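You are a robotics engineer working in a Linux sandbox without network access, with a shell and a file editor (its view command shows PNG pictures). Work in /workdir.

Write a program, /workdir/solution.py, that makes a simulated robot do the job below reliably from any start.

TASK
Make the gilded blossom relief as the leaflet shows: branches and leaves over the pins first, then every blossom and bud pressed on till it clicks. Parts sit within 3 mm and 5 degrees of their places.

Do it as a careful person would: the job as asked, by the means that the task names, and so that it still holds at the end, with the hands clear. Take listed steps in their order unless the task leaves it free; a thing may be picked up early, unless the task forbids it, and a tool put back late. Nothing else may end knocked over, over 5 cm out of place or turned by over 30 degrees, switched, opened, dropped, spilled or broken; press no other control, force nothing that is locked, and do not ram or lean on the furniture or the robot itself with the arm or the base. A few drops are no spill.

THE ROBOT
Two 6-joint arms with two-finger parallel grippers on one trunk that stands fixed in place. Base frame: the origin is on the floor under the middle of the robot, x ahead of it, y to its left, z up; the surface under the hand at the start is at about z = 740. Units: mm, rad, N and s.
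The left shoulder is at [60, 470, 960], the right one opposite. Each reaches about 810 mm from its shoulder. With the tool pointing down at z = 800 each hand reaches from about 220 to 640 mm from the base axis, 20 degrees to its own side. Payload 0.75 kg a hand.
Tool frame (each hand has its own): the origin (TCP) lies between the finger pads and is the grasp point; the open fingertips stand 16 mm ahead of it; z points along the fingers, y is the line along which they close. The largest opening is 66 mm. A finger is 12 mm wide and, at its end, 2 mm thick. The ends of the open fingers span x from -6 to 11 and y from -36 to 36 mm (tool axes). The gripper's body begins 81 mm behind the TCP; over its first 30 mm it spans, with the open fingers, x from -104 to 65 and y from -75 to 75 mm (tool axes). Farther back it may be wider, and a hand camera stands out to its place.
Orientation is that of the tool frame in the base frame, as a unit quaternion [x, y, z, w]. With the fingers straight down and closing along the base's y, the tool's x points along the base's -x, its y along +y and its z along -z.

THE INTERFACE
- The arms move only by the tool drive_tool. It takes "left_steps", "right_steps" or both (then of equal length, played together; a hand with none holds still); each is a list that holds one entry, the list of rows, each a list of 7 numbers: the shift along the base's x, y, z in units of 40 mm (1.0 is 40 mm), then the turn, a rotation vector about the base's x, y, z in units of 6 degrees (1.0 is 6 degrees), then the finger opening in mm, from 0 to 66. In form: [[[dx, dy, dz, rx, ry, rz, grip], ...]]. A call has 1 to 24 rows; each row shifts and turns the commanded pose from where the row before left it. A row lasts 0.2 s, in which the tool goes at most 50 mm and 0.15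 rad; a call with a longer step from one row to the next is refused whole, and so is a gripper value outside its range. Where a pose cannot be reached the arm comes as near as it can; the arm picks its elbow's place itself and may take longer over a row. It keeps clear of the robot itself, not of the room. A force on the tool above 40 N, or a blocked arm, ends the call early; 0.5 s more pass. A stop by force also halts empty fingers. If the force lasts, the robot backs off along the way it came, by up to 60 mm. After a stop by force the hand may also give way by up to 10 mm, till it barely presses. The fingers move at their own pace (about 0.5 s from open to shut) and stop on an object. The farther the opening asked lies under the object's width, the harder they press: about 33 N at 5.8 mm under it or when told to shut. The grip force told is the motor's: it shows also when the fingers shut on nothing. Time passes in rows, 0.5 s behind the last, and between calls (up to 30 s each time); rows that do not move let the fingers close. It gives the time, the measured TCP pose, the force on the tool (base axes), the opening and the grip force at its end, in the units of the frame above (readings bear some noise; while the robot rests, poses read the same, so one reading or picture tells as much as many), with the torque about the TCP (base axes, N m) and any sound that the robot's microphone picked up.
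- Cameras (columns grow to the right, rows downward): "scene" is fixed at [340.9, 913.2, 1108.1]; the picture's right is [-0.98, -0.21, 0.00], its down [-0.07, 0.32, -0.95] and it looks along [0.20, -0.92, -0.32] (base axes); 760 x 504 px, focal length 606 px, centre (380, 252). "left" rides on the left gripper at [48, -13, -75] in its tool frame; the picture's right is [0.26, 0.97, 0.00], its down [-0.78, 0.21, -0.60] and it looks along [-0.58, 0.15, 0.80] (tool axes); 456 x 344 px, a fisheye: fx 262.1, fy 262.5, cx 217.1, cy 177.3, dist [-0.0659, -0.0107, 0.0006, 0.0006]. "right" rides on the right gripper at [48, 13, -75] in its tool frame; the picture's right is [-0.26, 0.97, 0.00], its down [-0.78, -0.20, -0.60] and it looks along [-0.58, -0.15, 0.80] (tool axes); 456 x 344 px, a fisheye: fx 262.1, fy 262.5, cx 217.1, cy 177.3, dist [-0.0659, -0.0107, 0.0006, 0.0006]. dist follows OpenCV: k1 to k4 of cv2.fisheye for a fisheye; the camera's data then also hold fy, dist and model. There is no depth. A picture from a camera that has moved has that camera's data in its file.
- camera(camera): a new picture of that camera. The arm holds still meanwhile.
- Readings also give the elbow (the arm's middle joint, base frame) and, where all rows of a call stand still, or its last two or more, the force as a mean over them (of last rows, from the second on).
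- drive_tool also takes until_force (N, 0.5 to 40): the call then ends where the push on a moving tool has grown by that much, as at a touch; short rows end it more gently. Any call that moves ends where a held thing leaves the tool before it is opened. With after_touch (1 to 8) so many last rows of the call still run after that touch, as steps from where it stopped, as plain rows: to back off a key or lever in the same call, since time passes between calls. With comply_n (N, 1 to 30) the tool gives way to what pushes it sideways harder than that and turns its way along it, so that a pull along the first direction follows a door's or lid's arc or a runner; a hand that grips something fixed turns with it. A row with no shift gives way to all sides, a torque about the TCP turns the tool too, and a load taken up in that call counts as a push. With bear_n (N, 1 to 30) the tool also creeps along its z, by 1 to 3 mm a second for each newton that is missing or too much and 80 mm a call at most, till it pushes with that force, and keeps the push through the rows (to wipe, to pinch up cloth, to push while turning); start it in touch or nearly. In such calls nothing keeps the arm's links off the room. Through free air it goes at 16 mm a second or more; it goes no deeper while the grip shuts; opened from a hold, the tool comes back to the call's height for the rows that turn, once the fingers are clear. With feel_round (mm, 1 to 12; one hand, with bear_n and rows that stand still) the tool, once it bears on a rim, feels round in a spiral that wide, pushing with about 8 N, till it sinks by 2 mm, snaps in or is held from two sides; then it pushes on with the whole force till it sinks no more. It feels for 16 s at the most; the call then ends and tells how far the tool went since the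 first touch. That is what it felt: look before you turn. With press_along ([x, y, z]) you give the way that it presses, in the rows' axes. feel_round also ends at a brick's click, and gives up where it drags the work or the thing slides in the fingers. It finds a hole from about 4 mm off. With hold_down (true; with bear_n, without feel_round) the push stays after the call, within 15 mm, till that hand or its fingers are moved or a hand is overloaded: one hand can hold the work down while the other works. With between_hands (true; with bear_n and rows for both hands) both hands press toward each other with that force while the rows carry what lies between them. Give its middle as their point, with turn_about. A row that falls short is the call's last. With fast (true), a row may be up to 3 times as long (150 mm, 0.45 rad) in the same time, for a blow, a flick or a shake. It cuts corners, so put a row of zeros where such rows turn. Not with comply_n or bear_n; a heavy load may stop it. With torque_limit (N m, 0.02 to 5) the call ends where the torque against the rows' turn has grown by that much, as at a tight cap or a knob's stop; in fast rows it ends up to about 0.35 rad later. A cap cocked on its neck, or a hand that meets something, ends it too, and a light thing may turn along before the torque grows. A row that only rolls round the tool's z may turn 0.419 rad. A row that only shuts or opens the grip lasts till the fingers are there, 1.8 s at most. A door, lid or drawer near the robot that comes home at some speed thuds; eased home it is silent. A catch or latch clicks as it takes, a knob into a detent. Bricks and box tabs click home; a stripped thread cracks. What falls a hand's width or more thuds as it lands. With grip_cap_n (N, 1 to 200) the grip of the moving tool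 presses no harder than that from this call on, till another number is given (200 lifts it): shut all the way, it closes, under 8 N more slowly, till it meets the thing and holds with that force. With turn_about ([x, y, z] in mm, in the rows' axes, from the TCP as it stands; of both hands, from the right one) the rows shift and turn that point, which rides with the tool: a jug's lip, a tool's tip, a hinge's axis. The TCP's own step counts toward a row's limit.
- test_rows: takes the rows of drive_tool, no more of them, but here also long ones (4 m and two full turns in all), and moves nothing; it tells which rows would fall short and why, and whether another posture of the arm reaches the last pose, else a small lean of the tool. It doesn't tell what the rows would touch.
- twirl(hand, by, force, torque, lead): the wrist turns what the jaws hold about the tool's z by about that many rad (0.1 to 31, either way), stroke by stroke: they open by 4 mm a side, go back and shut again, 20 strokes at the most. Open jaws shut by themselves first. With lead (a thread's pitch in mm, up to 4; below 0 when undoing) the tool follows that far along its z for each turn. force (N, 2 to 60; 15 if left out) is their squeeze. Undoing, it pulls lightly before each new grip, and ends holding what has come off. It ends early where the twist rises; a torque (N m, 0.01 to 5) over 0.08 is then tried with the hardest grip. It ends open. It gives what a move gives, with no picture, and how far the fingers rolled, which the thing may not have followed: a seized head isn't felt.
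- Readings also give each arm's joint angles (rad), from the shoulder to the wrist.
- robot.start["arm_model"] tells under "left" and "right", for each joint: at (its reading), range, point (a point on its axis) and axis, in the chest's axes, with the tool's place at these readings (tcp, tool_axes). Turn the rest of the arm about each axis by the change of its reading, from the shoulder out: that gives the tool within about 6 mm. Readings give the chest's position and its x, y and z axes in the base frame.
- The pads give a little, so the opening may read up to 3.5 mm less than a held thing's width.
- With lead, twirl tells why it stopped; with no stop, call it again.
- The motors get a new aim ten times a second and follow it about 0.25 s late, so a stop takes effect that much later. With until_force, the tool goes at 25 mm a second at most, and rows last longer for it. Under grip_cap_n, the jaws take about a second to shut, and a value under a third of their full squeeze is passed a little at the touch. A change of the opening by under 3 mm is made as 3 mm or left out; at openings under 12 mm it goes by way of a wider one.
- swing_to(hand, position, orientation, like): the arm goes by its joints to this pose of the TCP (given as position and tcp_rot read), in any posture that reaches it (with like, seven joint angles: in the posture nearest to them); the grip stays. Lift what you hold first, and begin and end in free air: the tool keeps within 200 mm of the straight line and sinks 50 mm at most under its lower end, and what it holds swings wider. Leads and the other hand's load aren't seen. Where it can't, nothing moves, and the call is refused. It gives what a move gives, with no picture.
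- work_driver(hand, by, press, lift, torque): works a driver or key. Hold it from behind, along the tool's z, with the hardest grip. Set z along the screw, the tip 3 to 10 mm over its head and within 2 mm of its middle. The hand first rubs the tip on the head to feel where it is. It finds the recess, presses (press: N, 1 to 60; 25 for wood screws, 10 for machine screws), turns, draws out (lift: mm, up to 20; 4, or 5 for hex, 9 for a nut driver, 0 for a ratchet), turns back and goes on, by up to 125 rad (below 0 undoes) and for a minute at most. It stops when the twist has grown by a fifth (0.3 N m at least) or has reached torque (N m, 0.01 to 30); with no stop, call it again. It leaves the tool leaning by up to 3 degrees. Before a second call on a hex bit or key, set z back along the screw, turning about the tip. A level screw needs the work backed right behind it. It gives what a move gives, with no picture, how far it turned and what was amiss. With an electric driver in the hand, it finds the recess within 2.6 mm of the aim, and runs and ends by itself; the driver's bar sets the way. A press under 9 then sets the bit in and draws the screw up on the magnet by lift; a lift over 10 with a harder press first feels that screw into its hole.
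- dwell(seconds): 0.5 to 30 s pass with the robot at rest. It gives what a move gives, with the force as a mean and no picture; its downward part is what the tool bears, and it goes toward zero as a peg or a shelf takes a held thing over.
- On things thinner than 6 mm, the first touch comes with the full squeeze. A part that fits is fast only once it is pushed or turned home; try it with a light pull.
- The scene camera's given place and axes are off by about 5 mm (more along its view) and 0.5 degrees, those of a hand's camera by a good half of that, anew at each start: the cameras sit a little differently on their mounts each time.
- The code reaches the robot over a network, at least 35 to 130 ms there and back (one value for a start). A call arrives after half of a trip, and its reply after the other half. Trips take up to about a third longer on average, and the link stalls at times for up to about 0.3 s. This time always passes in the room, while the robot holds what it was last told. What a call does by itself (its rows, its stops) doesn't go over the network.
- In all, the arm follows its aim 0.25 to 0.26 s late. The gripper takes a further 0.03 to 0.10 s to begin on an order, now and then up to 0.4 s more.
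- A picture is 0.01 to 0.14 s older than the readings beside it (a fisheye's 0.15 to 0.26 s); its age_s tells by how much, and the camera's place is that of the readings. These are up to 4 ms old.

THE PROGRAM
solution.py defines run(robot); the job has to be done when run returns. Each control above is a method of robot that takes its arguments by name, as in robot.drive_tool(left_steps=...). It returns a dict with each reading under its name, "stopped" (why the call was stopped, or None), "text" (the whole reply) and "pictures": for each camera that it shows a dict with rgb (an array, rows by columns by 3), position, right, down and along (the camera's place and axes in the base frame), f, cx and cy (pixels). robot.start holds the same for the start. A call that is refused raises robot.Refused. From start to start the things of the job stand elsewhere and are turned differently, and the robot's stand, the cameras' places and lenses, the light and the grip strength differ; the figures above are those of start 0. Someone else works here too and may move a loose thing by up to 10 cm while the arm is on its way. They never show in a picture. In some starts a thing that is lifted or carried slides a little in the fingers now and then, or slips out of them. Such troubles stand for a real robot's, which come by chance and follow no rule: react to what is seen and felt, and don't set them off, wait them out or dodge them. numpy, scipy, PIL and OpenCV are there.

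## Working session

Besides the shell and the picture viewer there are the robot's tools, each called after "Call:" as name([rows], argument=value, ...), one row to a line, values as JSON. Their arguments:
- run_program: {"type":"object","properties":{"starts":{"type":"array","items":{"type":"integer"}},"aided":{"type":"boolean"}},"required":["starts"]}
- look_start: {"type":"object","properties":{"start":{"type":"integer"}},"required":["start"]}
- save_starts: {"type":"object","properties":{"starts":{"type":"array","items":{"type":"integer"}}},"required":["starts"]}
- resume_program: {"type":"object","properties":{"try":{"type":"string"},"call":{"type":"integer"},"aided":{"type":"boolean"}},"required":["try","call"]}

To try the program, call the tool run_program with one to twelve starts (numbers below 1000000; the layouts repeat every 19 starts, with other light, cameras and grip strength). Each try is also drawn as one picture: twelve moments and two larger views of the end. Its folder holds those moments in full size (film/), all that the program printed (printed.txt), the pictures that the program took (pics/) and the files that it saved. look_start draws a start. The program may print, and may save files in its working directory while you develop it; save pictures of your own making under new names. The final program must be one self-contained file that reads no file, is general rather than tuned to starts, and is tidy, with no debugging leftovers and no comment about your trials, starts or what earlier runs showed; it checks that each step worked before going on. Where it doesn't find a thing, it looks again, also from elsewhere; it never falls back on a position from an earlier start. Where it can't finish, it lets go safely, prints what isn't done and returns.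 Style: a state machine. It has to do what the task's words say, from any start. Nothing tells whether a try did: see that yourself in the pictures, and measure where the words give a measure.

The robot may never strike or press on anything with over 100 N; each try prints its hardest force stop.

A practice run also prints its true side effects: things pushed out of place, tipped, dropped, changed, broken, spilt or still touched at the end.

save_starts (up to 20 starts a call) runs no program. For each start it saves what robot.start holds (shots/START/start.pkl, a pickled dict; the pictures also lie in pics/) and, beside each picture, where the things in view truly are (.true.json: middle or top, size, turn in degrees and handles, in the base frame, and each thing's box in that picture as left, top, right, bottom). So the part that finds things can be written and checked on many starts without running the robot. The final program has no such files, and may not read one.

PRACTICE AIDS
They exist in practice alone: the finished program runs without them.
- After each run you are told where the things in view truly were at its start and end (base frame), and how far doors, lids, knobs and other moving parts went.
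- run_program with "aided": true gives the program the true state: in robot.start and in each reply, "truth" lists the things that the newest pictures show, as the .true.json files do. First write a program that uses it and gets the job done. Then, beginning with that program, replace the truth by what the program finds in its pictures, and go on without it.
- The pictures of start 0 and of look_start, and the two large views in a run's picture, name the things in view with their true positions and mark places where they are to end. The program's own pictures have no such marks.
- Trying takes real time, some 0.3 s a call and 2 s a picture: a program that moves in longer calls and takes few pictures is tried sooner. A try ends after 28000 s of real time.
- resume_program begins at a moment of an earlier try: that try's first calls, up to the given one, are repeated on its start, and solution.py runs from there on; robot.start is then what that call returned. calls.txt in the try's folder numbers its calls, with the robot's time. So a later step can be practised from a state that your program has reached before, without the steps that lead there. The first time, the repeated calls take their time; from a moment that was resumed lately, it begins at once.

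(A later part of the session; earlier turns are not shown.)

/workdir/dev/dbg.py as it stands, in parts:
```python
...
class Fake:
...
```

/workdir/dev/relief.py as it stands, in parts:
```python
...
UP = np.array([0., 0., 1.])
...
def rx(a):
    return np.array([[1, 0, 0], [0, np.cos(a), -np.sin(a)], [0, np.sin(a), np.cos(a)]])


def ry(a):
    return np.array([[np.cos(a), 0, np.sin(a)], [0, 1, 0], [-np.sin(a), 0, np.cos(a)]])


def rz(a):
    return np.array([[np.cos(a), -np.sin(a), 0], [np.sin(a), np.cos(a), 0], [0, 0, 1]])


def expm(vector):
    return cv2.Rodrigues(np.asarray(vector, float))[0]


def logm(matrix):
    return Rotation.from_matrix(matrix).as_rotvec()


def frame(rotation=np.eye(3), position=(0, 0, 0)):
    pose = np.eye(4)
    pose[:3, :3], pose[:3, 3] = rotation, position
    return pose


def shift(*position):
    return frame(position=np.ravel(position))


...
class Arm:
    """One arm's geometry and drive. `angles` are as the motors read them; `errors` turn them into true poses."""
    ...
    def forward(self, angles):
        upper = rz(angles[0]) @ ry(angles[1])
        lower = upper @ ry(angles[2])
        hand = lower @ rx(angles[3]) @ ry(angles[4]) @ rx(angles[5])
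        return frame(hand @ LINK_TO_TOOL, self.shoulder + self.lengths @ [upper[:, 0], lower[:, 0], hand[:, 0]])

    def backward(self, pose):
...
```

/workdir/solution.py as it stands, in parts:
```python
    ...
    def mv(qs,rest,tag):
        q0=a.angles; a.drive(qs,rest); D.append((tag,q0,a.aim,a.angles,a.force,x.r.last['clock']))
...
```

```bash
cd /workdir/dev; cat src/e_scene.py; cat build.py ex.py rec.py dbg.py
```

```text
# ---------------------------------------------------------------- what is known of the table

class Part:
    """A loose part, with its pose in the base frame."""

    def __init__(self, kind, pose, weight=0.):
        self.kind, self.pose, self.weight = kind, pose, weight


class Place:
    """Where a part belongs, in the panel's axes, and where the part on it has been seen."""

    def __init__(self, kind, u, v, z):
        self.kind, self.pose, self.filled, self.done = kind, shift(u, v, z), None, False

    def __str__(self):
        return '%s at (%.0f, %.0f)' % (self.kind.name, *self.pose[:2, 3])


class View:
    def __init__(self, arm, picture):
        self.arm, self.picture, self.angles = arm, picture, arm.angles
        self.panel = None

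    @property
    def camera(self):
        return self.arm.camera(self.angles)


class Scene:
    """A Kalman filter over both arms' errors and the panel's pose, and a list of the loose parts."""

    PANEL_AT = slice(24, 28)
    ARM_DOUBT = np.r_[[.012] * 3, [.045] * 3, [.007] * 3, [2.5] * 3]
    ARM_NOISE = np.r_[[.0007] * 3, [.0015] * 3, [.0005] * 3, [.15] * 3]

    def __init__(self, arms):
        self.state = np.r_[np.zeros(24), 0, 0, 740, 0]
        self.doubt = spread(self.ARM_DOUBT, self.ARM_DOUBT, 1, 1, 1.5, 1)
        self.share = {arm: slice(12 * n, 12 * n + 12) for n, arm in enumerate(arms)}
        for arm in arms:
            arm.errors = self.state[self.share[arm]]
        self.panel_known, self.parts = False, []
        self.places = [Place(kind, *kind.middle, FACE) for kind in BRANCHES]
        self.places += [Place(LEAF, u, v, FACE) for u, v in LEAF_PINS]
        self.places += [Place(kind, u, v, SHOULDER) for kind, pins in
                        ((BUD, LEAF_PINS), (PINK, PINK_PINS), (WHITE, WHITE_PINS)) for u, v in pins]

    @property
    def panel(self):
        return flat(*self.state[self.PANEL_AT])

    @property
    def table(self):
        return self.state[26]

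    def relief(self, without=None):
        """The panel with what lies on it, as solids in the panel's axes."""
        return PANEL.solids + [solid for place in self.places if place.filled is not None and place is not without
                               for solid in moved(place.kind.solids, place.filled)]

    def loosen_panel(self, distance, angle, pose=None):
        """Allows for the panel having moved, to a given pose if that is known."""
        self.doubt[self.PANEL_AT, self.PANEL_AT] += spread(distance, distance, 0, angle)
        if pose is not None:
            self.state[[24, 25, 27]] = pose[0, 3], pose[1, 3], yaw_of(pose)

    def view(self, arm, picture):
        """Finds the fingers in a new picture, which tells where the camera sits on the hand, and blots them out."""
        if arm.opening > 60 and not arm.fingers_seen:
            match = picture.match(finger_solids(arm.opening)[:2], arm.fingers,
                                  spread([.007] * 3, [3] * 3), widest=16)
            arm.fingers, arm.fingers_seen = match.pose, match.score > .4
        picture.hide((finger_solids(arm.opening), arm.fingers), 3)
        return View(arm, picture)

    def forecast(self, view, body):
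        """A body's pose in the camera's axes, how it hangs on the state, and the doubt about it."""
        def seen(state):
            return inv(view.arm.camera(view.angles, state[self.share[view.arm]])) @ body(state)

        pose, slopes = seen(self.state), np.zeros((6, 28))
        for k in np.r_[self.share[view.arm], self.PANEL_AT]:
            slopes[:, k] = untwist(inv(pose) @ seen(self.state + 1e-5 * np.eye(28)[k])) / 1e-5
        noise = slopes[:, self.share[view.arm]] * self.ARM_NOISE
        return pose, slopes, slopes @ self.doubt @ slopes.T + noise @ noise.T

    def find_panel(self, view, others=()):
        """Fits the panel to a view, where it was or else anywhere, and learns from that."""
        def panel(state):
            return flat(*state[self.PANEL_AT])

        solids, picture, match = self.relief(), view.picture, None
        if self.panel_known:
            guess, _, doubt = self.forecast(view, panel)
            pixels = 3 * picture.focal[0] * np.sqrt(np.trace(doubt[3:, 3:]) + 1e4 * doubt[2, 2]) / norm(guess[:3, 3])
            match = picture.match(solids, guess, doubt, others, max(6, pixels))
        if match is None or match.score < .45:
            best = self.seek_panel(view, solids, others)
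            if best is None or best.score < (.3 if match is None else max(.45, match.score + .15)):
                return False
            match, self.panel_known = best, True
            self.loosen_panel(100, 1, view.camera @ match.pose)
            guess, _, doubt = self.forecast(view, panel)
        before = self.state.copy()
        for _ in range(2):
            guess, slopes, doubt = self.forecast(view, panel)
            gain = self.doubt @ slopes.T @ np.linalg.inv(doubt)
            self.state[:] = before + gain @ (untwist(inv(guess) @ match.pose) + slopes @ (self.state - before))
        self.doubt -= gain @ (doubt - match.covariance) @ gain.T
        self.doubt = (self.doubt + self.doubt.T) / 2
        view.panel, view.match = view.camera @ match.pose, match
        return True

    def seek_panel(self, view, solids, others):
        matches = []
        for rough in view.picture.candidates(PANEL, view.camera, self.table, (480, 0), 260, 2):
            for turn in (0, np.pi):
                pose = rough @ frame(rz(turn))
                guess, _, doubt = self.forecast(view, lambda state: shift(0, 0, state[26] - self.table) @ pose)
                matches.append(view.picture.match(solids, guess, doubt + spread(0, 0, 1, 100, 100, 0), others, 24))
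        return max(matches, key=lambda match: match.agreeing * match.score, default=None)

    def fit_part(self, view, kind, pose, others=(), lean=.004, widest=10):
        """Fits a part that lies level near the given pose."""
        guess, _, doubt = self.forecast(view, lambda state: shift(0, 0, state[26] - self.table) @ pose)
        turn = .001 if kind is BUD else .15
        return view.picture.match(kind.solids, guess, doubt + spread(lean, lean, turn, 6, 6, .2), others, widest)

    def on_panel(self, point, margin=0.):
        return (abs(apply(inv(self.panel), point)[..., :2]) < HALF_PANEL + margin).all(-1)

    def find_parts(self, view, middle, half, kinds=KINDS):
        """Updates the list of loose parts from a square of the table; gives those that were seen."""
        picture, camera, found = view.picture, view.camera, []
        panel = [(PANEL.solids[:1], inv(camera) @ self.panel)]
        for kind in kinds:
            for rough in picture.candidates(kind, camera, self.table, middle, half, 2 if kind in BRANCHES else 7):
                distance = norm(rough[:3, 3] - camera[:3, 3])
                if self.on_panel(rough[:3, 3]) or not within_table(rough[:3, 3]) or distance > 480:
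                    continue
                match = self.fit_part(view, kind, rough, panel, widest=10 if distance < 220 else 6)
                outline = picture.focal[0] / distance * (330 if kind in BRANCHES else 2 * np.pi * kind.radius) / 1.6
                if match.score > .45 and match.agreeing > .25 * outline:
                    found.append(Part(kind, camera @ match.pose, match.score ** 2 * match.agreeing / outline))
        seen = []
        for part in sorted(found, key=lambda part: -part.weight):
            if not any(overlap(part, other) for other in seen):
                seen.append(part)
        for old in list(self.parts):
            points = apply(inv(camera) @ old.pose, np.c_[old.kind.discs[:, :2], old.kind.discs[:, 3] / 2])
            plain = (old.kind in kinds and (abs(old.pose[:2, 3] - middle[:2]) < half).all() and norm(points).max() < 330
                     and all(picture.shows(picture.project(points + off)).all() for off in np.vstack([np.eye(3), -np.eye(3)]) * 14))
            if plain or any(overlap(old, part) for part in seen):
                self.parts.remove(old)
        self.parts += seen
        return seen


def moved(solids, pose):
    """Copies of solids at a pose."""
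    return [solid.placed(pose) for solid in solids]


def within_table(point):
    return 185 < point[0] < 820 and abs(point[1]) < 680


def discs_of(kind, pose):
    """A thing's covering discs in the base frame: x, y, radius, top."""
    tops = apply(pose, kind.discs[:, [0, 1, 3]])
    return np.c_[tops[:, :2], kind.discs[:, 2], tops[:, 2]]


def overlap(a, b):
    first, second = discs_of(a.kind, a.pose), discs_of(b.kind, b.pose)
    near = norm(first[:, None, :2] - second[None, :, :2]) < .7 * (first[:, None, 2] + second[None, :, 2])
    return max(near.any(0).mean(), near.any(1).mean()) > .3 or (a.kind is b.kind and a.kind in BRANCHES)


import glob,sys
s=''.join(open(f).read() for f in sorted(glob.glob('/workdir/dev/src/*.py')))
open('/workdir/dev/relief.py','w').write(s)
if len(sys.argv)>1: open('/workdir/solution.py','w').write(s)
from dbg import *
from rec import Rec
class Ex:
    def __init__(s,robot):
        s.r=Rec(robot); s.L,s.R=s.arms=[Arm(s.r,h) for h in('left','right')]; s.sc=Scene(s.arms); s.k=0
        for a in s.arms: s.sc.find_panel(s.sc.view(a,Picture(robot.start['pictures'][a.side])))
    def shot(s,v,bodies,text=''):
        s.k+=1; cv2.imwrite('v%02d.png'%s.k,draw(v.picture,bodies,text='%d %s'%(s.k,text)))
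    def look(s,a,held=None,panel=True,tag=''):
        v=s.sc.view(a,a.photograph()); B=[]; v.held=None
        if held:
            kind,G=held; m=v.picture.match(kind.solids,a.fingers@G,spread(.08,.08,.1 if kind is not BUD else .001,3,3,2),widest=10)
            v.held=inv(a.fingers)@m.pose; B.append((kind.solids,m.pose)); u=untwist(inv(G)@v.held)
            print(' held',round(m.score,2),m.agreeing,'d',np.degrees(u[:3]),u[3:],'sd',np.sqrt(np.diag(m.covariance))*[57,57,57,1,1,1])
        if panel:
            old=s.sc.panel
            if s.sc.find_panel(v,B):
                B.append((s.sc.relief(),inv(v.camera)@v.panel)); u=untwist(inv(s.sc.panel)@v.panel)
                print(' panel',round(v.match.score,2),v.match.agreeing,'local',np.degrees(u[:3]),u[3:],s.sc.state[24:]*[1,1,1,57.3],np.degrees(a.errors[:6]))
            else: print(' panel not seen')
        s.shot(v,B,tag); return v
    def go(s,a,T,tol=1.5,n=1,tag='go'):
        for i in range(n):
            a.move(a.route(T),rest=1); m=a.miss(T); u=untwist(inv(T)@a.tool())
            print(' ',tag,s.r.n,'miss',m,np.degrees(u[:3]),'F',a.force,'w',a.opening)
            if norm(m)<tol: break
    def at(s,a,p,heading=None,tilt=0):
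        return frame(pointing(a.bearing(p) if heading is None else heading*DEG,tilt*DEG),p)
    def grip(s,a,w,**k):
        a.grip=w; r=a.drive([],rest=1,**k); print('  grip',s.r.n,a.opening,r[a.side+'_grip_force'])
    def calibrate(s,a):
        P=s.sc.panel[:3,3]
        for dx,dy,z,dh,t in ((-60,140,950,30,0),(-40,90,860,-25,20),(-90,60,850,35,10),(-10,130,850,0,25)):
            p=np.array([P[0]+dx,P[1]+a.sign*dy,z]); T=frame(pointing(a.bearing(p)+a.sign*dh*DEG,t*DEG),p)
            while a.stretch(T)>580: T[:2,3]+=(a.shoulder-T[:3,3])[:2]*.01
            s.go(a,T); s.look(a)
    def survey(s,a):
        for x,y in ((330,330),(500,330),(560,420)):
            s.go(a,s.at(a,(x,a.sign*y,950),0)); v=s.look(a); seen=s.sc.find_parts(v,(x+80,a.sign*y),260); print([p.kind.name[:2] for p in seen])
    def park(s,a): s.go(a,s.at(a,(300,a.sign*560,960)))
"""dev only: wraps the robot, records everything"""
import pickle,time,numpy as np
class Rec:
    def __init__(s,robot):
        s.robot=robot; s.start=robot.start; s.Refused=robot.Refused; s.log=[('start',None,robot.start)]; s.last=robot.start; s.n=0; s.truth=robot.start.get('truth')
    def __getattr__(s,name):
        f=getattr(s.robot,name)
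        def call(**k):
            r=f(**k); s.n+=1; s.log.append((name,k,r)); s.truth=r.get('truth') or s.truth
            if 'clock' in r: s.last=r
            extra=[l for l in r['text'].split('\n') if not l.startswith(('stops so far','stopped in','clock','left_','right_','chest','left joints','right joints'))]
            if name!='camera' and (extra or r['stopped']): print('   #%d'%s.n,name,r['stopped'],extra)
            return r
        return call
    def save(s): pickle.dump(s.log,open('log.pkl','wb'))
from relief import *
from mont import mont
np.set_printoptions(precision=2,suppress=True,linewidth=180)
def draw(pic,bodies,sc=2,text=None):
    im=cv2.resize(pic.rgb[...,::-1],None,fx=sc,fy=sc,interpolation=cv2.INTER_CUBIC)
    for i,b in enumerate(bodies):
        P,uv,n,a,c=pic.edges([b]+bodies[:i]+bodies[i+1:])
        if len(P)==0: continue
        off,ok=pic.seek(uv,n,a,c,2)
        for u,o,g in zip(uv,off,ok):
            cv2.circle(im,tuple(int(round(v)) for v in (u+.5)*sc-.5),0,(0,255,0) if g and abs(o)<1 else (255,255,0) if g else (0,0,255),1)
    if text: cv2.putText(im,text,(4,16),0,.55,(0,255,255),1)
    return im
class Fake:
    def __init__(s,start): s.start=start
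```

```bash
cd /workdir; cat runs/008_start0/solution.py; cat dev/t3.py; cat runs/009_start1/solution.py; cat dev/plot.py dev/mont.py; cat shots/0/*scene*.true.json | head -c 2500
```

```text
import sys; sys.path.insert(0,'/workdir/dev')
from ex import *
def run(robot):
    x=Ex(robot); sc=x.sc; a=x.R
    try:
        x.park(x.L); x.calibrate(a); x.survey(a)
        for p in sc.parts: print(p.kind.name,p.pose[:3,3],np.degrees(yaw_of(p.pose)))
        for kind,uv in ((PINK,(90,-50)),(WHITE,(25,-55)),(BUD,(85,0))):
            part=min([p for p in sc.parts if p.kind is kind],key=lambda p:norm(p.pose[:3,3]-a.shoulder))
            def grasp(pose):
                b=a.bearing(pose[:3,3]); hd=b+wrap(yaw_of(pose)+np.pi/2-b,kind.period/2)
                R=pointing(hd,0); return frame(R,apply(pose,[0,0,11 if kind is not BUD else 8])-R@[3.9,0,16.9-(8 if kind is not BUD else 5)])
            T=grasp(part.pose); a.grip=66; x.go(a,shift(0,0,45)@T,n=1); v=x.look(a,panel=False)
            m=sc.fit_part(v,kind,part.pose); pose=v.camera@m.pose; print('refit',m.score,pose[:3,3]-part.pose[:3,3]); x.shot(v,[(kind.solids,m.pose)])
            T=grasp(pose); a.grip=2*kind.radius+12; x.go(a,shift(0,0,15)@T,n=2); x.go(a,T,n=3,tol=1); x.grip(a,0); G=inv(a.tool())@pose
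            x.go(a,shift(0,0,60)@T); G=x.look(a,(kind,G),panel=False).held
            place=shift(*uv,0)
            def goal(panel,z):
                g=panel@place@shift(0,0,z); b=a.bearing(g[:3,3]); hand=yaw_of(frame(inv(G)[:3,:3]@ry(np.pi)))
                k=np.round(wrap(b-yaw_of(g)-hand)/kind.period); return g@frame(rz(k*kind.period))@inv(G)
            T=goal(sc.panel,56); x.go(a,shift(*(rz(a.bearing(T[:3,3]))[:,0]*20))@T,n=2); v=x.look(a,(kind,G)); G=v.held
            x.go(a,goal(v.panel,40),n=4,tol=.7); v=x.look(a,(kind,G)); G=v.held; P=v.panel
            x.go(a,goal(P,39),n=4,tol=.6)
            for z in (35,31,27): x.go(a,goal(P,z),tag='down%d'%z)
            for k in range(8):
                a.drive([a.backward(shift(0,0,-6)@a.forward(a.aim))],rest=2)
                print('  push',x.r.n,apply(inv(P@place)@a.tool()@G,[0,0,0]),np.degrees(logm((inv(P)@a.tool()@G)[:3,:3]))[:2],'F',a.force,'lag',(a.aim-a.angles-a.play[:,0])*1000,a.opening)
                if k in (0,7): v=x.look(a,(kind,G),tag='push'); print('  seen',apply(inv(v.panel@place)@a.tool()@v.held,[0,0,0]))
            a.move([shift(0,0,1)@a.tool()]); x.grip(a,2*kind.radius+10); x.go(a,shift(*(rz(a.bearing(T[:3,3]))[:,0]*15+UP*35))@a.tool()); x.grip(a,66)
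            v=x.look(a); m=v.picture.match(kind.solids,inv(v.camera)@v.panel@inv(P)@goal(P,31)@G,spread(.1,.1,.1 if kind is not BUD else .001,2,2,5),[(sc.relief(),inv(v.camera)@v.panel)],10)
            print('result',m.score,untwist(inv(v.panel@place)@v.camera@m.pose)*[57,57,57,1,1,1]); x.shot(v,[(kind.solids,m.pose)])
            x.go(a,shift(0,0,30)@a.tool())
        print(a.play*1000)
    finally: x.r.save()
import pickle,numpy as np; from plot import *; from mont import mont
o=[]
for i,s in enumerate((1,2,3)):
    D=pickle.load(open(f'../runs/009_start{s}/D.pkl','rb'))
    tag=np.array([d[0] for d in D]); q0,aim,q=[np.array([d[k] for d in D]) for k in (1,2,3)]
    lag=(aim-q)*1000; mv=(q-q0)*1000; r=305.8*np.cos(q[:,1])+300*np.cos(q[:,1]+q[:,2])
    for k,(j,xx) in enumerate(((0,np.arange(len(D))),(1,r),(2,r),(4,r))):
        o.append(scatter(xx,lag[:,j],np.where(mv[:,j]>2,'r',np.where(mv[:,j]<-2,'b','k')),f's{s} j{j}',tag=='big'))
mont(o,cols=4)
import sys; sys.path.insert(0,'/workdir/dev')
from ex import *
def run(robot):
    x=Ex(robot); a=x.R; rng=np.random.default_rng(1); D=[]
    x.park(x.L)
    def mv(qs,rest,tag):
        q0=a.angles; a.drive(qs,rest); D.append((tag,q0,a.aim,a.angles,a.force,x.r.last['clock']))
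    for i in range(14):
        while True:
            r=rng.uniform(300,700); b=rng.uniform(-10,65)*DEG; p=a.shoulder+[r*np.cos(b),r*np.sin(b),-110]
            T=frame(pointing(b+rng.uniform(-.5,.5),rng.choice([0,0,15,30])*DEG),p)
            if a.reaches(T) and p[0]<640 and a.stretch(T)>(500 if i%2 else 300): break
        mv([a.backward(t) for t in a.route(T)],0,'big'); mv([],1,'rest')
        for dz in (-15,-15,-4,-4,30,10,-30):
            mv([a.backward(shift(0,0,dz)@a.forward(a.aim))],1,'z%d'%dz)
        for dr in (-15,-4,15):
            mv([a.backward(shift(*rz(b)[:,0]*dr)@a.forward(a.aim))],1,'r%d'%dr)
    pickle.dump(D,open('D.pkl','wb'))
import pickle
import cv2,numpy as np
def scatter(x,y,c,title='',big=None,W=330,H=250):
    im=np.full((H,W,3),255,'u1'); x0,x1,y0,y1=min(x),max(x),min(y),max(y)
    f=lambda a,b:(int(35+(a-x0)/(x1-x0+1e-9)*(W-45)),int(H-18-(b-y0)/(y1-y0+1e-9)*(H-38)))
    st=10**np.floor(np.log10((y1-y0)/2+1e-9)); st*=2 if (y1-y0)/st>10 else 1
    for g in np.arange(np.ceil(y0/st)*st,y1,st): cv2.line(im,f(x0,g),f(x1,g),(225,225,225)); cv2.putText(im,'%g'%g,(0,f(x0,g)[1]+4),0,.35,(0,0,0))
    col={'r':(0,0,255),'b':(255,0,0),'k':(0,0,0),'g':(0,160,0)}
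    for i in range(len(x)):
        if big is not None and big[i]: cv2.drawMarker(im,f(x[i],y[i]),col[c[i]],1,8)
        else: cv2.circle(im,f(x[i],y[i]),1,col[c[i]],-1)
    cv2.putText(im,'%s  x %.3g..%.3g'%(title,x0,x1),(30,12),0,.4,(0,0,0)); return im
import sys,glob,cv2,numpy as np
def mont(files,out='/workdir/dev/a.png',cols=3,sc=1.0,crop=None):
    ims=[]
    for f in files:
        i=cv2.imread(f) if isinstance(f,str) else f
        if crop: i=i[crop[1]:crop[3],crop[0]:crop[2]]
        i=cv2.resize(i,None,fx=sc,fy=sc,interpolation=cv2.INTER_CUBIC)
        if isinstance(f,str): cv2.putText(i,f.split('/')[-1],(4,14),0,.5,(0,255,0))
        ims.append(i)
    H=max(i.shape[0] for i in ims);W=max(i.shape[1] for i in ims)
    ims=[cv2.copyMakeBorder(i,0,H-i.shape[0],0,W-i.shape[1],0) for i in ims]
    while len(ims)%cols: ims.append(ims[0]*0)
    cv2.imwrite(out,np.vstack([np.hstack(ims[j:j+cols]) for j in range(0,len(ims),cols)]))
if __name__=='__main__':
    mont(sys.argv[3:],cols=int(sys.argv[1]),sc=float(sys.argv[2]))cat: 'shots/0/*scene*.true.json': No such file or directory
```

View /workdir/start0/pics/000_scene.png

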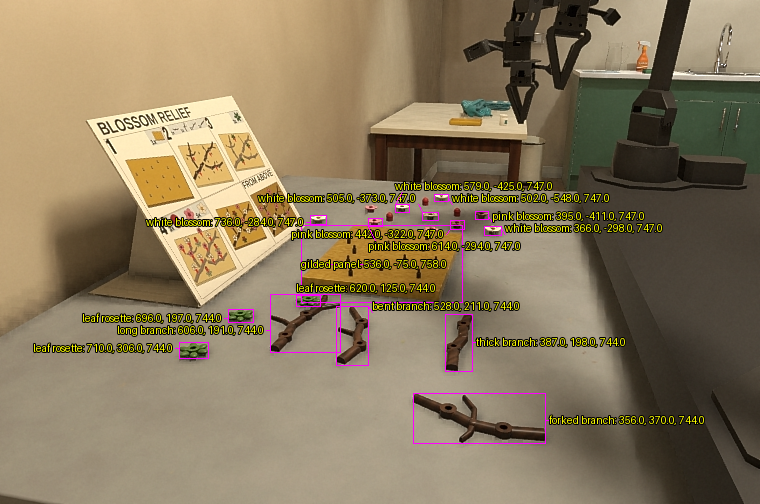

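View /workdir/dev/leaflet0.png

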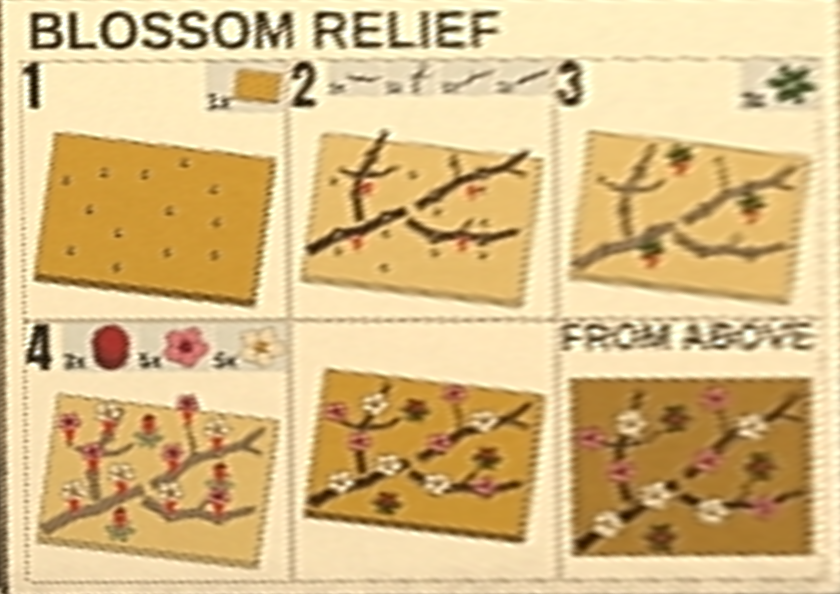

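```bash
cd /workdir/dev; cat > t4.py <<'E'
import pickle,numpy as np
from relief import *
np.set_printoptions(precision=2,suppress=True,linewidth=180)
def levers(q):
    u=rz(q[0])@ry(q[1]); l=u@ry(q[2]); f=l@rx(q[3]); p=f@ry(q[4]); h=p@rx(q[5])
    ax=[UP,u[:,1],u[:,1],l[:,0],f[:,1],h[:,0]]
    g=lambda v,j: np.cross(v,-UP)@ax[j]
    return np.array([[g(u[:,0],j)*(j<=1),g(l[:,0],j)*(j<=2),g(h[:,0],j),g(h[:,2],j)] for j in range(6)])
for s in (1,2,3):
    D=pickle.load(open(f'../runs/009_start{s}/D.pkl','rb'))
    tag=np.array([d[0] for d in D]); q0,aim,q=[np.array([d[k] for d in D]) for k in (1,2,3)]
    lag=(aim-q)*1000; mv=(q-q0)*1000; L=np.array([levers(x) for x in q])
    print('start',s)
    for j in range(6):
        ok=(abs(mv[:,j])>4)&(tag!='rest'); sg=np.sign(mv[:,j])
        load=L[:,j]@[1,.6,.2,0]
        cols={0:[],1:[0,1,2],2:[1,2],3:[2,3],4:[2,3],5:[3]}[j]
        A=np.c_[np.ones(len(q)),L[:,j][:,cols],sg,sg*abs(load)]
        if ok.sum()<8: continue
        w=np.ones(len(q))
        for _ in range(5):
            c=np.linalg.lstsq((A*w[:,None])[ok],(lag[:,j]*w)[ok],rcond=None)[0]; r=lag[:,j]-A@c; w=1/np.sqrt(1+(r/3)**2)
        print(j,ok.sum(),c,'sd %.1f'%r[ok].std(),'big %.1f'%r[ok&(tag=='big')].std(),'load',load.min().round(2),load.max().round(2))
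D=pickle.load(open(f'../runs/009_start1/D.pkl','rb'))
for d in D[12:48]: print('%5s'%d[0],d[3][1:3],((d[3]-d[1])*1000).round(0),((d[2]-d[3])*1000).round(0))
E
python3 t4.py
```

```text
start 1
0 14 [ 4.61 -0.53  0.  ] sd 2.4 big 2.5 load 0.0 0.0
1 143 [  2.23 -39.    24.34  -5.97   5.64   7.78] sd 5.5 big 7.4 load 0.75 1.51
2 123 [ 10.23 -27.33  -2.23  17.8  -19.99] sd 9.6 big 14.6 load 0.39 0.65
3 45 [-20.3   -6.83   0.83  -1.12 112.64] sd 6.0 big 4.7 load -0.03 0.03
4 151 [-54.51  10.57  53.68   3.34  -8.24] sd 10.7 big 10.9 load -0.01 0.08
5 51 [  27.38 -411.82    2.81   -0.  ] sd 6.5 big 6.3 load -0.0 0.0
start 2
0 14 [ 5.63 -0.96  0.  ] sd 2.2 big 2.2 load 0.0 0.0
1 144 [ 26.17 -25.5  -11.41 -10.07   3.11   8.86] sd 3.4 big 5.0 load 0.75 1.52
2 119 [ 21.26 -35.94  -1.29   4.57   7.05] sd 6.5 big 8.4 load 0.4 0.65
3 43 [-11.98  39.11  21.84  -1.37 116.13] sd 3.8 big 3.8 load -0.03 0.03
4 153 [-39.47  22.93  39.73   4.23 -16.46] sd 8.2 big 8.7 load -0.01 0.09
5 54 [  7.34 503.2   -0.71   0.  ] sd 6.3 big 5.4 load -0.0 0.0
start 3
0 13 [ 4.85 -1.35  0.  ] sd 2.5 big 2.5 load 0.0 0.0
1 141 [ 34.47 -16.47 -26.6  -11.4    4.68   8.09] sd 4.0 big 4.8 load 0.75 1.51
2 134 [ -1.   -21.21  -0.48   5.5   -0.1 ] sd 7.5 big 8.5 load 0.39 0.65
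3 37 [-18.34  54.63  23.64  -1.2   86.59] sd 7.8 big 9.1 load -0.03 0.03
4 151 [-32.24  15.65  38.69   3.8   -2.62] sd 8.8 big 8.6 load -0.01 0.08
5 47 [ 10.14 891.44  -2.95   0.  ] sd 13.1 big 9.7 load -0.0 0.0
  big [-0.57  0.84] [ -310.   346.  -839.   576.   927. -1030.] [  3.   9. -28. -10.  10.   4.]
 rest [-0.57  0.84] [0. 0. 0. 0. 0. 0.] [  3.   9. -28. -10.  10.   4.]
 z-15 [-0.56  0.85] [  0.  12.  12.  -1. -32.   0.] [  3.  15. -22.  -9.   6.   3.]
 z-15 [-0.54  0.87] [ -0.  17.  19.   0. -36.  -1.] [  3.  17. -26.  -9.   8.   4.]
  z-4 [-0.53  0.87] [ 0. 11. -1.  0. -4.  0.] [  3.  12. -22. -10.   3.   4.]
  z-4 [-0.53  0.87] [-1.  7. -2.  0. -5. -1.] [  3.  10. -17. -10.  -1.   4.]
  z30 [-0.54  0.85] [  0. -11. -21.   0.  62.   2.] [  3. -18. -25. -10.   6.   2.]
  z10 [-0.55  0.84] [ 1. -9. -7. -1. 19.  0.] [  2. -20. -31.  -9.  12.   2.]
 z-30 [-0.54  0.86] [ -0.   5.  23.   4. -64.  -3.] [  3.  12. -20. -13.   5.   5.]
 r-15 [-0.57  0.97] [ -1. -25. 106.   2. -49.  -0.] [  3. -23. -13. -14.  -0.   5.]
  r-4 [-0.58  0.99] [  0. -12.  22.   0. -10.   0.] [  3. -26.  -6. -15.  -3.   5.]
  r15 [-0.55  0.9 ] [  0.  25. -94.  -1.  43.  -0.] [  2.   6. -23. -13.   6.   5.]
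  big [-1.23  1.96] [-179. -675. 1061.    7. -374. -250.] [  4.  -9.   4. -20. -17.  15.]
 rest [-1.23  1.96] [-1. -4.  4. -0. -0. -3.] [  5.  -5.  -0. -20. -17.  18.]
 z-15 [-1.22  1.98] [ -1.  13.  16.   2. -49.  -5.] [  6.  18.  -2. -23. -18.  24.]
 z-15 [-1.18  1.99] [  0.  41.   9.  -4. -47.   2.] [  6.  15.   1. -18. -21.  21.]
  z-4 [-1.16  1.99] [  1.  12.   2.   0. -14.   0.] [  6.  14.   2. -19. -20.  21.]
  z-4 [-1.15  1.99] [ -1.  10.   2.   3. -15.  -3.] [  7.  14.   2. -22. -18.  25.]
  z30 [-1.21  1.97] [ -0. -51. -17.   1.  94.   0.] [  7. -11.  -5. -22. -12.  24.]
  z10 [-1.23  1.96] [  0. -26. -10.  -1.  34.   1.] [  7.  -9.  -5. -21. -12.  24.]
 z-30 [-1.18  1.97] [ -2.  56.  10.  -0. -87.  -2.] [  9.  10.  12. -21. -26.  26.]
 r-15 [-1.19  2.03] [  1. -17.  60.  -1. -24.   2.] [  8. -10.  10. -20. -22.  24.]
  r-4 [-1.2   2.05] [ 0. -9. 14.  1. -3. -0.] [  8. -11.  11. -20. -25.  25.]
  r15 [-1.19  2.01] [ -0.  13. -39.  -1.   9.   3.] [  8.  13.  -7. -19. -13.  22.]
  big [-0.6   0.98] [    3.   587. -1025.   263.   -31.  -141.] [  7.   7. -18. -26.  -8.  23.]
 rest [-0.6   0.98] [-0.  1. -5.  2.  1. -1.] [  7.   5. -13. -28. -10.  24.]
 z-15 [-0.58  0.98] [  0.  20.   3.   5. -29.  -8.] [  7.   8.  -6. -22. -13.  19.]
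 z-15 [-0.55  0.98] [ -0.  28.  -1.   9. -22. -10.] [  7.   5.   3. -20. -23.  15.]
  z-4 [-0.55  0.99] [  0.   7.   5.   5. -14.  -6.] [  7.   4.  -1. -22. -17.  17.]
  z-4 [-0.54  0.99] [ -0.   6.   3.   5. -10.  -9.] [  7.   5.  -2. -24. -14.  22.]
  z30 [-0.55  0.98] [  1. -13. -10. -23.  59.  31.] [  6. -31.  -8. -22. -12.  19.]
  z10 [-0.57  0.98] [ -0. -18.  -2.  -2.  18.   3.] [  7. -27. -14. -27.  -8.  25.]
 z-30 [-0.56  0.98] [ -0.  16.   1.  15. -50. -18.] [  7.   3.   5. -20. -21.  16.]
 r-15 [-0.57  1.08] [  1. -15.  97.  21. -46. -27.] [  5. -32.   8. -21. -22.  18.]
  r-4 [-0.59  1.1 ] [  0. -15.  27.   6. -13. -10.] [  4. -30.   7. -22. -21.  21.]
  r15 [-0.57  1.02] [ -0.  16. -78. -16.  33.  23.] [  6.   4. -13. -26.  -9.  23.]
```

```bash
cd /workdir/dev; cat > t4.py <<'E'
import pickle,numpy as np
from dbg import *
from scipy.optimize import least_squares
def levers(q):
    u=rz(q[0])@ry(q[1]); l=u@ry(q[2]); f=l@rx(q[3]); p=f@ry(q[4]); h=p@rx(q[5])
    ax=[UP,u[:,1],u[:,1],l[:,0],f[:,1],h[:,0]]
    g=lambda v,j: np.cross(v,-UP)@ax[j]
    return np.array([[g(u[:,0],j)*(j<=1),g(l[:,0],j)*(j<=2),g(h[:,0],j),g(h[:,2],j)] for j in range(6)])
for s in range(0,19,3):
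    st=pickle.load(open(f'../shots/{s}/start.pkl','rb')); print(s,[np.array(st[k]) for k in('left_position','right_position')],np.array(st['left_tcp_rot'])*1000,np.array(st['right_tcp_rot'])*1000)
for s in (1,2,3):
    st=pickle.load(open(f'../shots/{s}/start.pkl','rb')); a=Arm(Fake(st),'right')
    D=pickle.load(open(f'../runs/009_start{s}/D.pkl','rb'))
    tag=np.array([d[0] for d in D]); q0,aim,q=[np.array([d[k] for d in D]) for k in (1,2,3)]
    mv=(q-q0)*1000; L=np.array([levers(x) for x in q]); F=[a.forward(x) for x in aim]
    def fit(o,show=False):
        aim2=np.array([a.backward(shift(o[3:])@f@frame(expm(o[:3]/1000))) for f in F]); lag=(aim2-q)*1000; R=[]
        for j in range(6):
            ok=(abs(mv[:,j])>4)&(tag!='rest'); sg=np.sign(mv[:,j])
            load=L[:,j]@[1,.6,.2,0]
            cols={0:[],1:[0,1,2],2:[1,2],3:[2],4:[2],5:[]}[j]
            A=np.c_[L[:,j][:,cols],sg] if j!=1 else np.c_[L[:,j][:,cols],sg,sg*abs(load)]
            c=np.linalg.lstsq(A[ok],lag[ok,j],rcond=None)[0]; r=lag[:,j]-A@c; R.append(r[ok])
            if show: print(j,ok.sum(),c,'sd %.1f'%r[ok].std(),'big %.1f'%r[ok&(tag=='big')].std(), 'mean/big',[round(r[tag==t].mean()) for t in('big','rest','z-15','z-4','z30','z10','z-30','r-15','r15')])
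        return np.concatenate(R)
    o=least_squares(fit,np.zeros(6),loss='soft_l1',f_scale=3,diff_step=None,x_scale=1).x
    print('start',s,'offset',o,'cmd0',np.array(st['right_position'])+o[3:],logm(a.forward(a.angles)[:3,:3]@expm(o[:3]/1000)@ry(np.pi))*1000); fit(o,True)
E
python3 t4.py
```

```text
0 [array([ 285.4,   40.5, 1072. ]), array([ 330. , -306.5,  984.2])] [   2. 1000.    8.   -5.] [  -1. 1000.   -3.   -6.]
3 [array([ 284.5,   46.9, 1061. ]), array([ 365.4, -200.5, 1047.9])] [   2. 1000.    7.   -4.] [  -2. 1000.   -3.   -6.]
6 [array([ 286.7,   31.7, 1081.6]), array([ 425.8, -273.6, 1001.3])] [   3. 1000.    8.   -3.] [  -1. 1000.   -3.   -7.]
9 [array([335.1, 109.1, 986. ]), array([ 416.1, -281.3,  997.8])] [   2. 1000.    7.   -5.] [  -2. 1000.   -4.   -6.]
12 [array([ 338.6,   98.5, 1017.7]), array([ 387.7, -260.4, 1071.1])] [   3. 1000.    7.   -4.] [  -2. 1000.   -5.   -6.]
15 [array([ 284.5,   46.2, 1050.9]), array([ 392. , -252.6, 1003.7])] [   3. 1000.    7.   -4.] [  -2. 1000.   -4.   -6.]
18 [array([337.4, 104.1, 988.7]), array([ 362.6, -206. , 1039. ])] [   0. 1000.    7.   -3.] [  -3. 1000.   -4.   -6.]
start 1 offset [-15.21  -5.09   2.02  -1.11  -0.67   5.16] cmd0 [ 307.29 -173.37 1063.06] [5.21 2.93 1.94]
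0 14 [0.99] sd 2.7 big 2.5 mean/big [-2, -1, -2, -1, -1, -2, -1, -2, -1]
1 143 [-19.46  -6.1   -6.55   5.08   7.9 ] sd 4.1 big 5.8 mean/big [-1, -2, 1, 0, 2, 1, -1, -2, 0]
2 123 [-5.27  2.57  7.15] sd 7.0 big 11.6 mean/big [1, 2, 0, 1, 0, 1, 2, 2, 0]
3 45 [-20.39   1.43] sd 4.6 big 4.4 mean/big [-1, 0, 1, 1, -1, 0, 1, 1, 0]
4 151 [-1.38  3.63] sd 4.8 big 6.8 mean/big [0, 0, 1, 1, 2, 1, 0, 0, 1]
5 51 [3.48] sd 6.5 big 4.4 mean/big [2, 0, 0, -2, 0, 0, 2, -2, 1]
start 2 offset [ -9.46 -15.62   2.11   0.81   0.45   8.27] cmd0 [ 410.71 -240.55  990.87] [ 1.47 -1.61  1.88]
0 14 [-0.24] sd 2.1 big 2.1 mean/big [1, 0, 1, 1, 1, 0, 1, 0, 0]
1 144 [ -7.05 -19.85  -3.22   2.49   9.06] sd 2.8 big 4.5 mean/big [1, 0, 1, -1, 0, 1, 3, 0, 1]
2 119 [-6.05 -0.83  9.09] sd 5.0 big 7.5 mean/big [0, 3, 2, 4, -1, 0, 1, -1, 0]
3 43 [-9.71  1.28] sd 4.1 big 3.6 mean/big [-2, 0, -1, -1, -2, 0, -1, 0, 0]
4 153 [2.3  3.51] sd 4.4 big 5.8 mean/big [1, -1, 0, 0, 1, 1, 0, 1, 2]
5 54 [1.94] sd 3.5 big 2.4 mean/big [1, 1, 2, 1, 3, 0, 2, 0, 1]
start 3 offset [-14.44 -13.7   -1.63  -0.68   0.3    5.61] cmd0 [ 364.72 -200.2  1053.51] [ 8.48 -1.66  5.59]
0 13 [-0.34] sd 2.6 big 2.6 mean/big [0, 0, 0, 0, 0, 0, 0, 0, 0]
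1 141 [-19.09  -6.32   1.15   4.45   8.01] sd 2.9 big 3.7 mean/big [0, 0, 1, 0, 1, 0, -1, 0, 0]
2 134 [-8.73 -3.5   6.37] sd 4.6 big 4.9 mean/big [-1, -1, -1, 1, 0, 2, 0, 1, 0]
3 37 [-18.27   2.35] sd 5.3 big 6.7 mean/big [4, 4, 4, 2, 2, 5, 3, 2, 5]
4 151 [0.57 3.5 ] sd 3.6 big 5.0 mean/big [1, 0, 1, 1, 1, 0, 0, 0, 0]
5 47 [3.65] sd 5.4 big 6.3 mean/big [-1, -4, -3, -2, -3, -5, -2, -1, -4]
```

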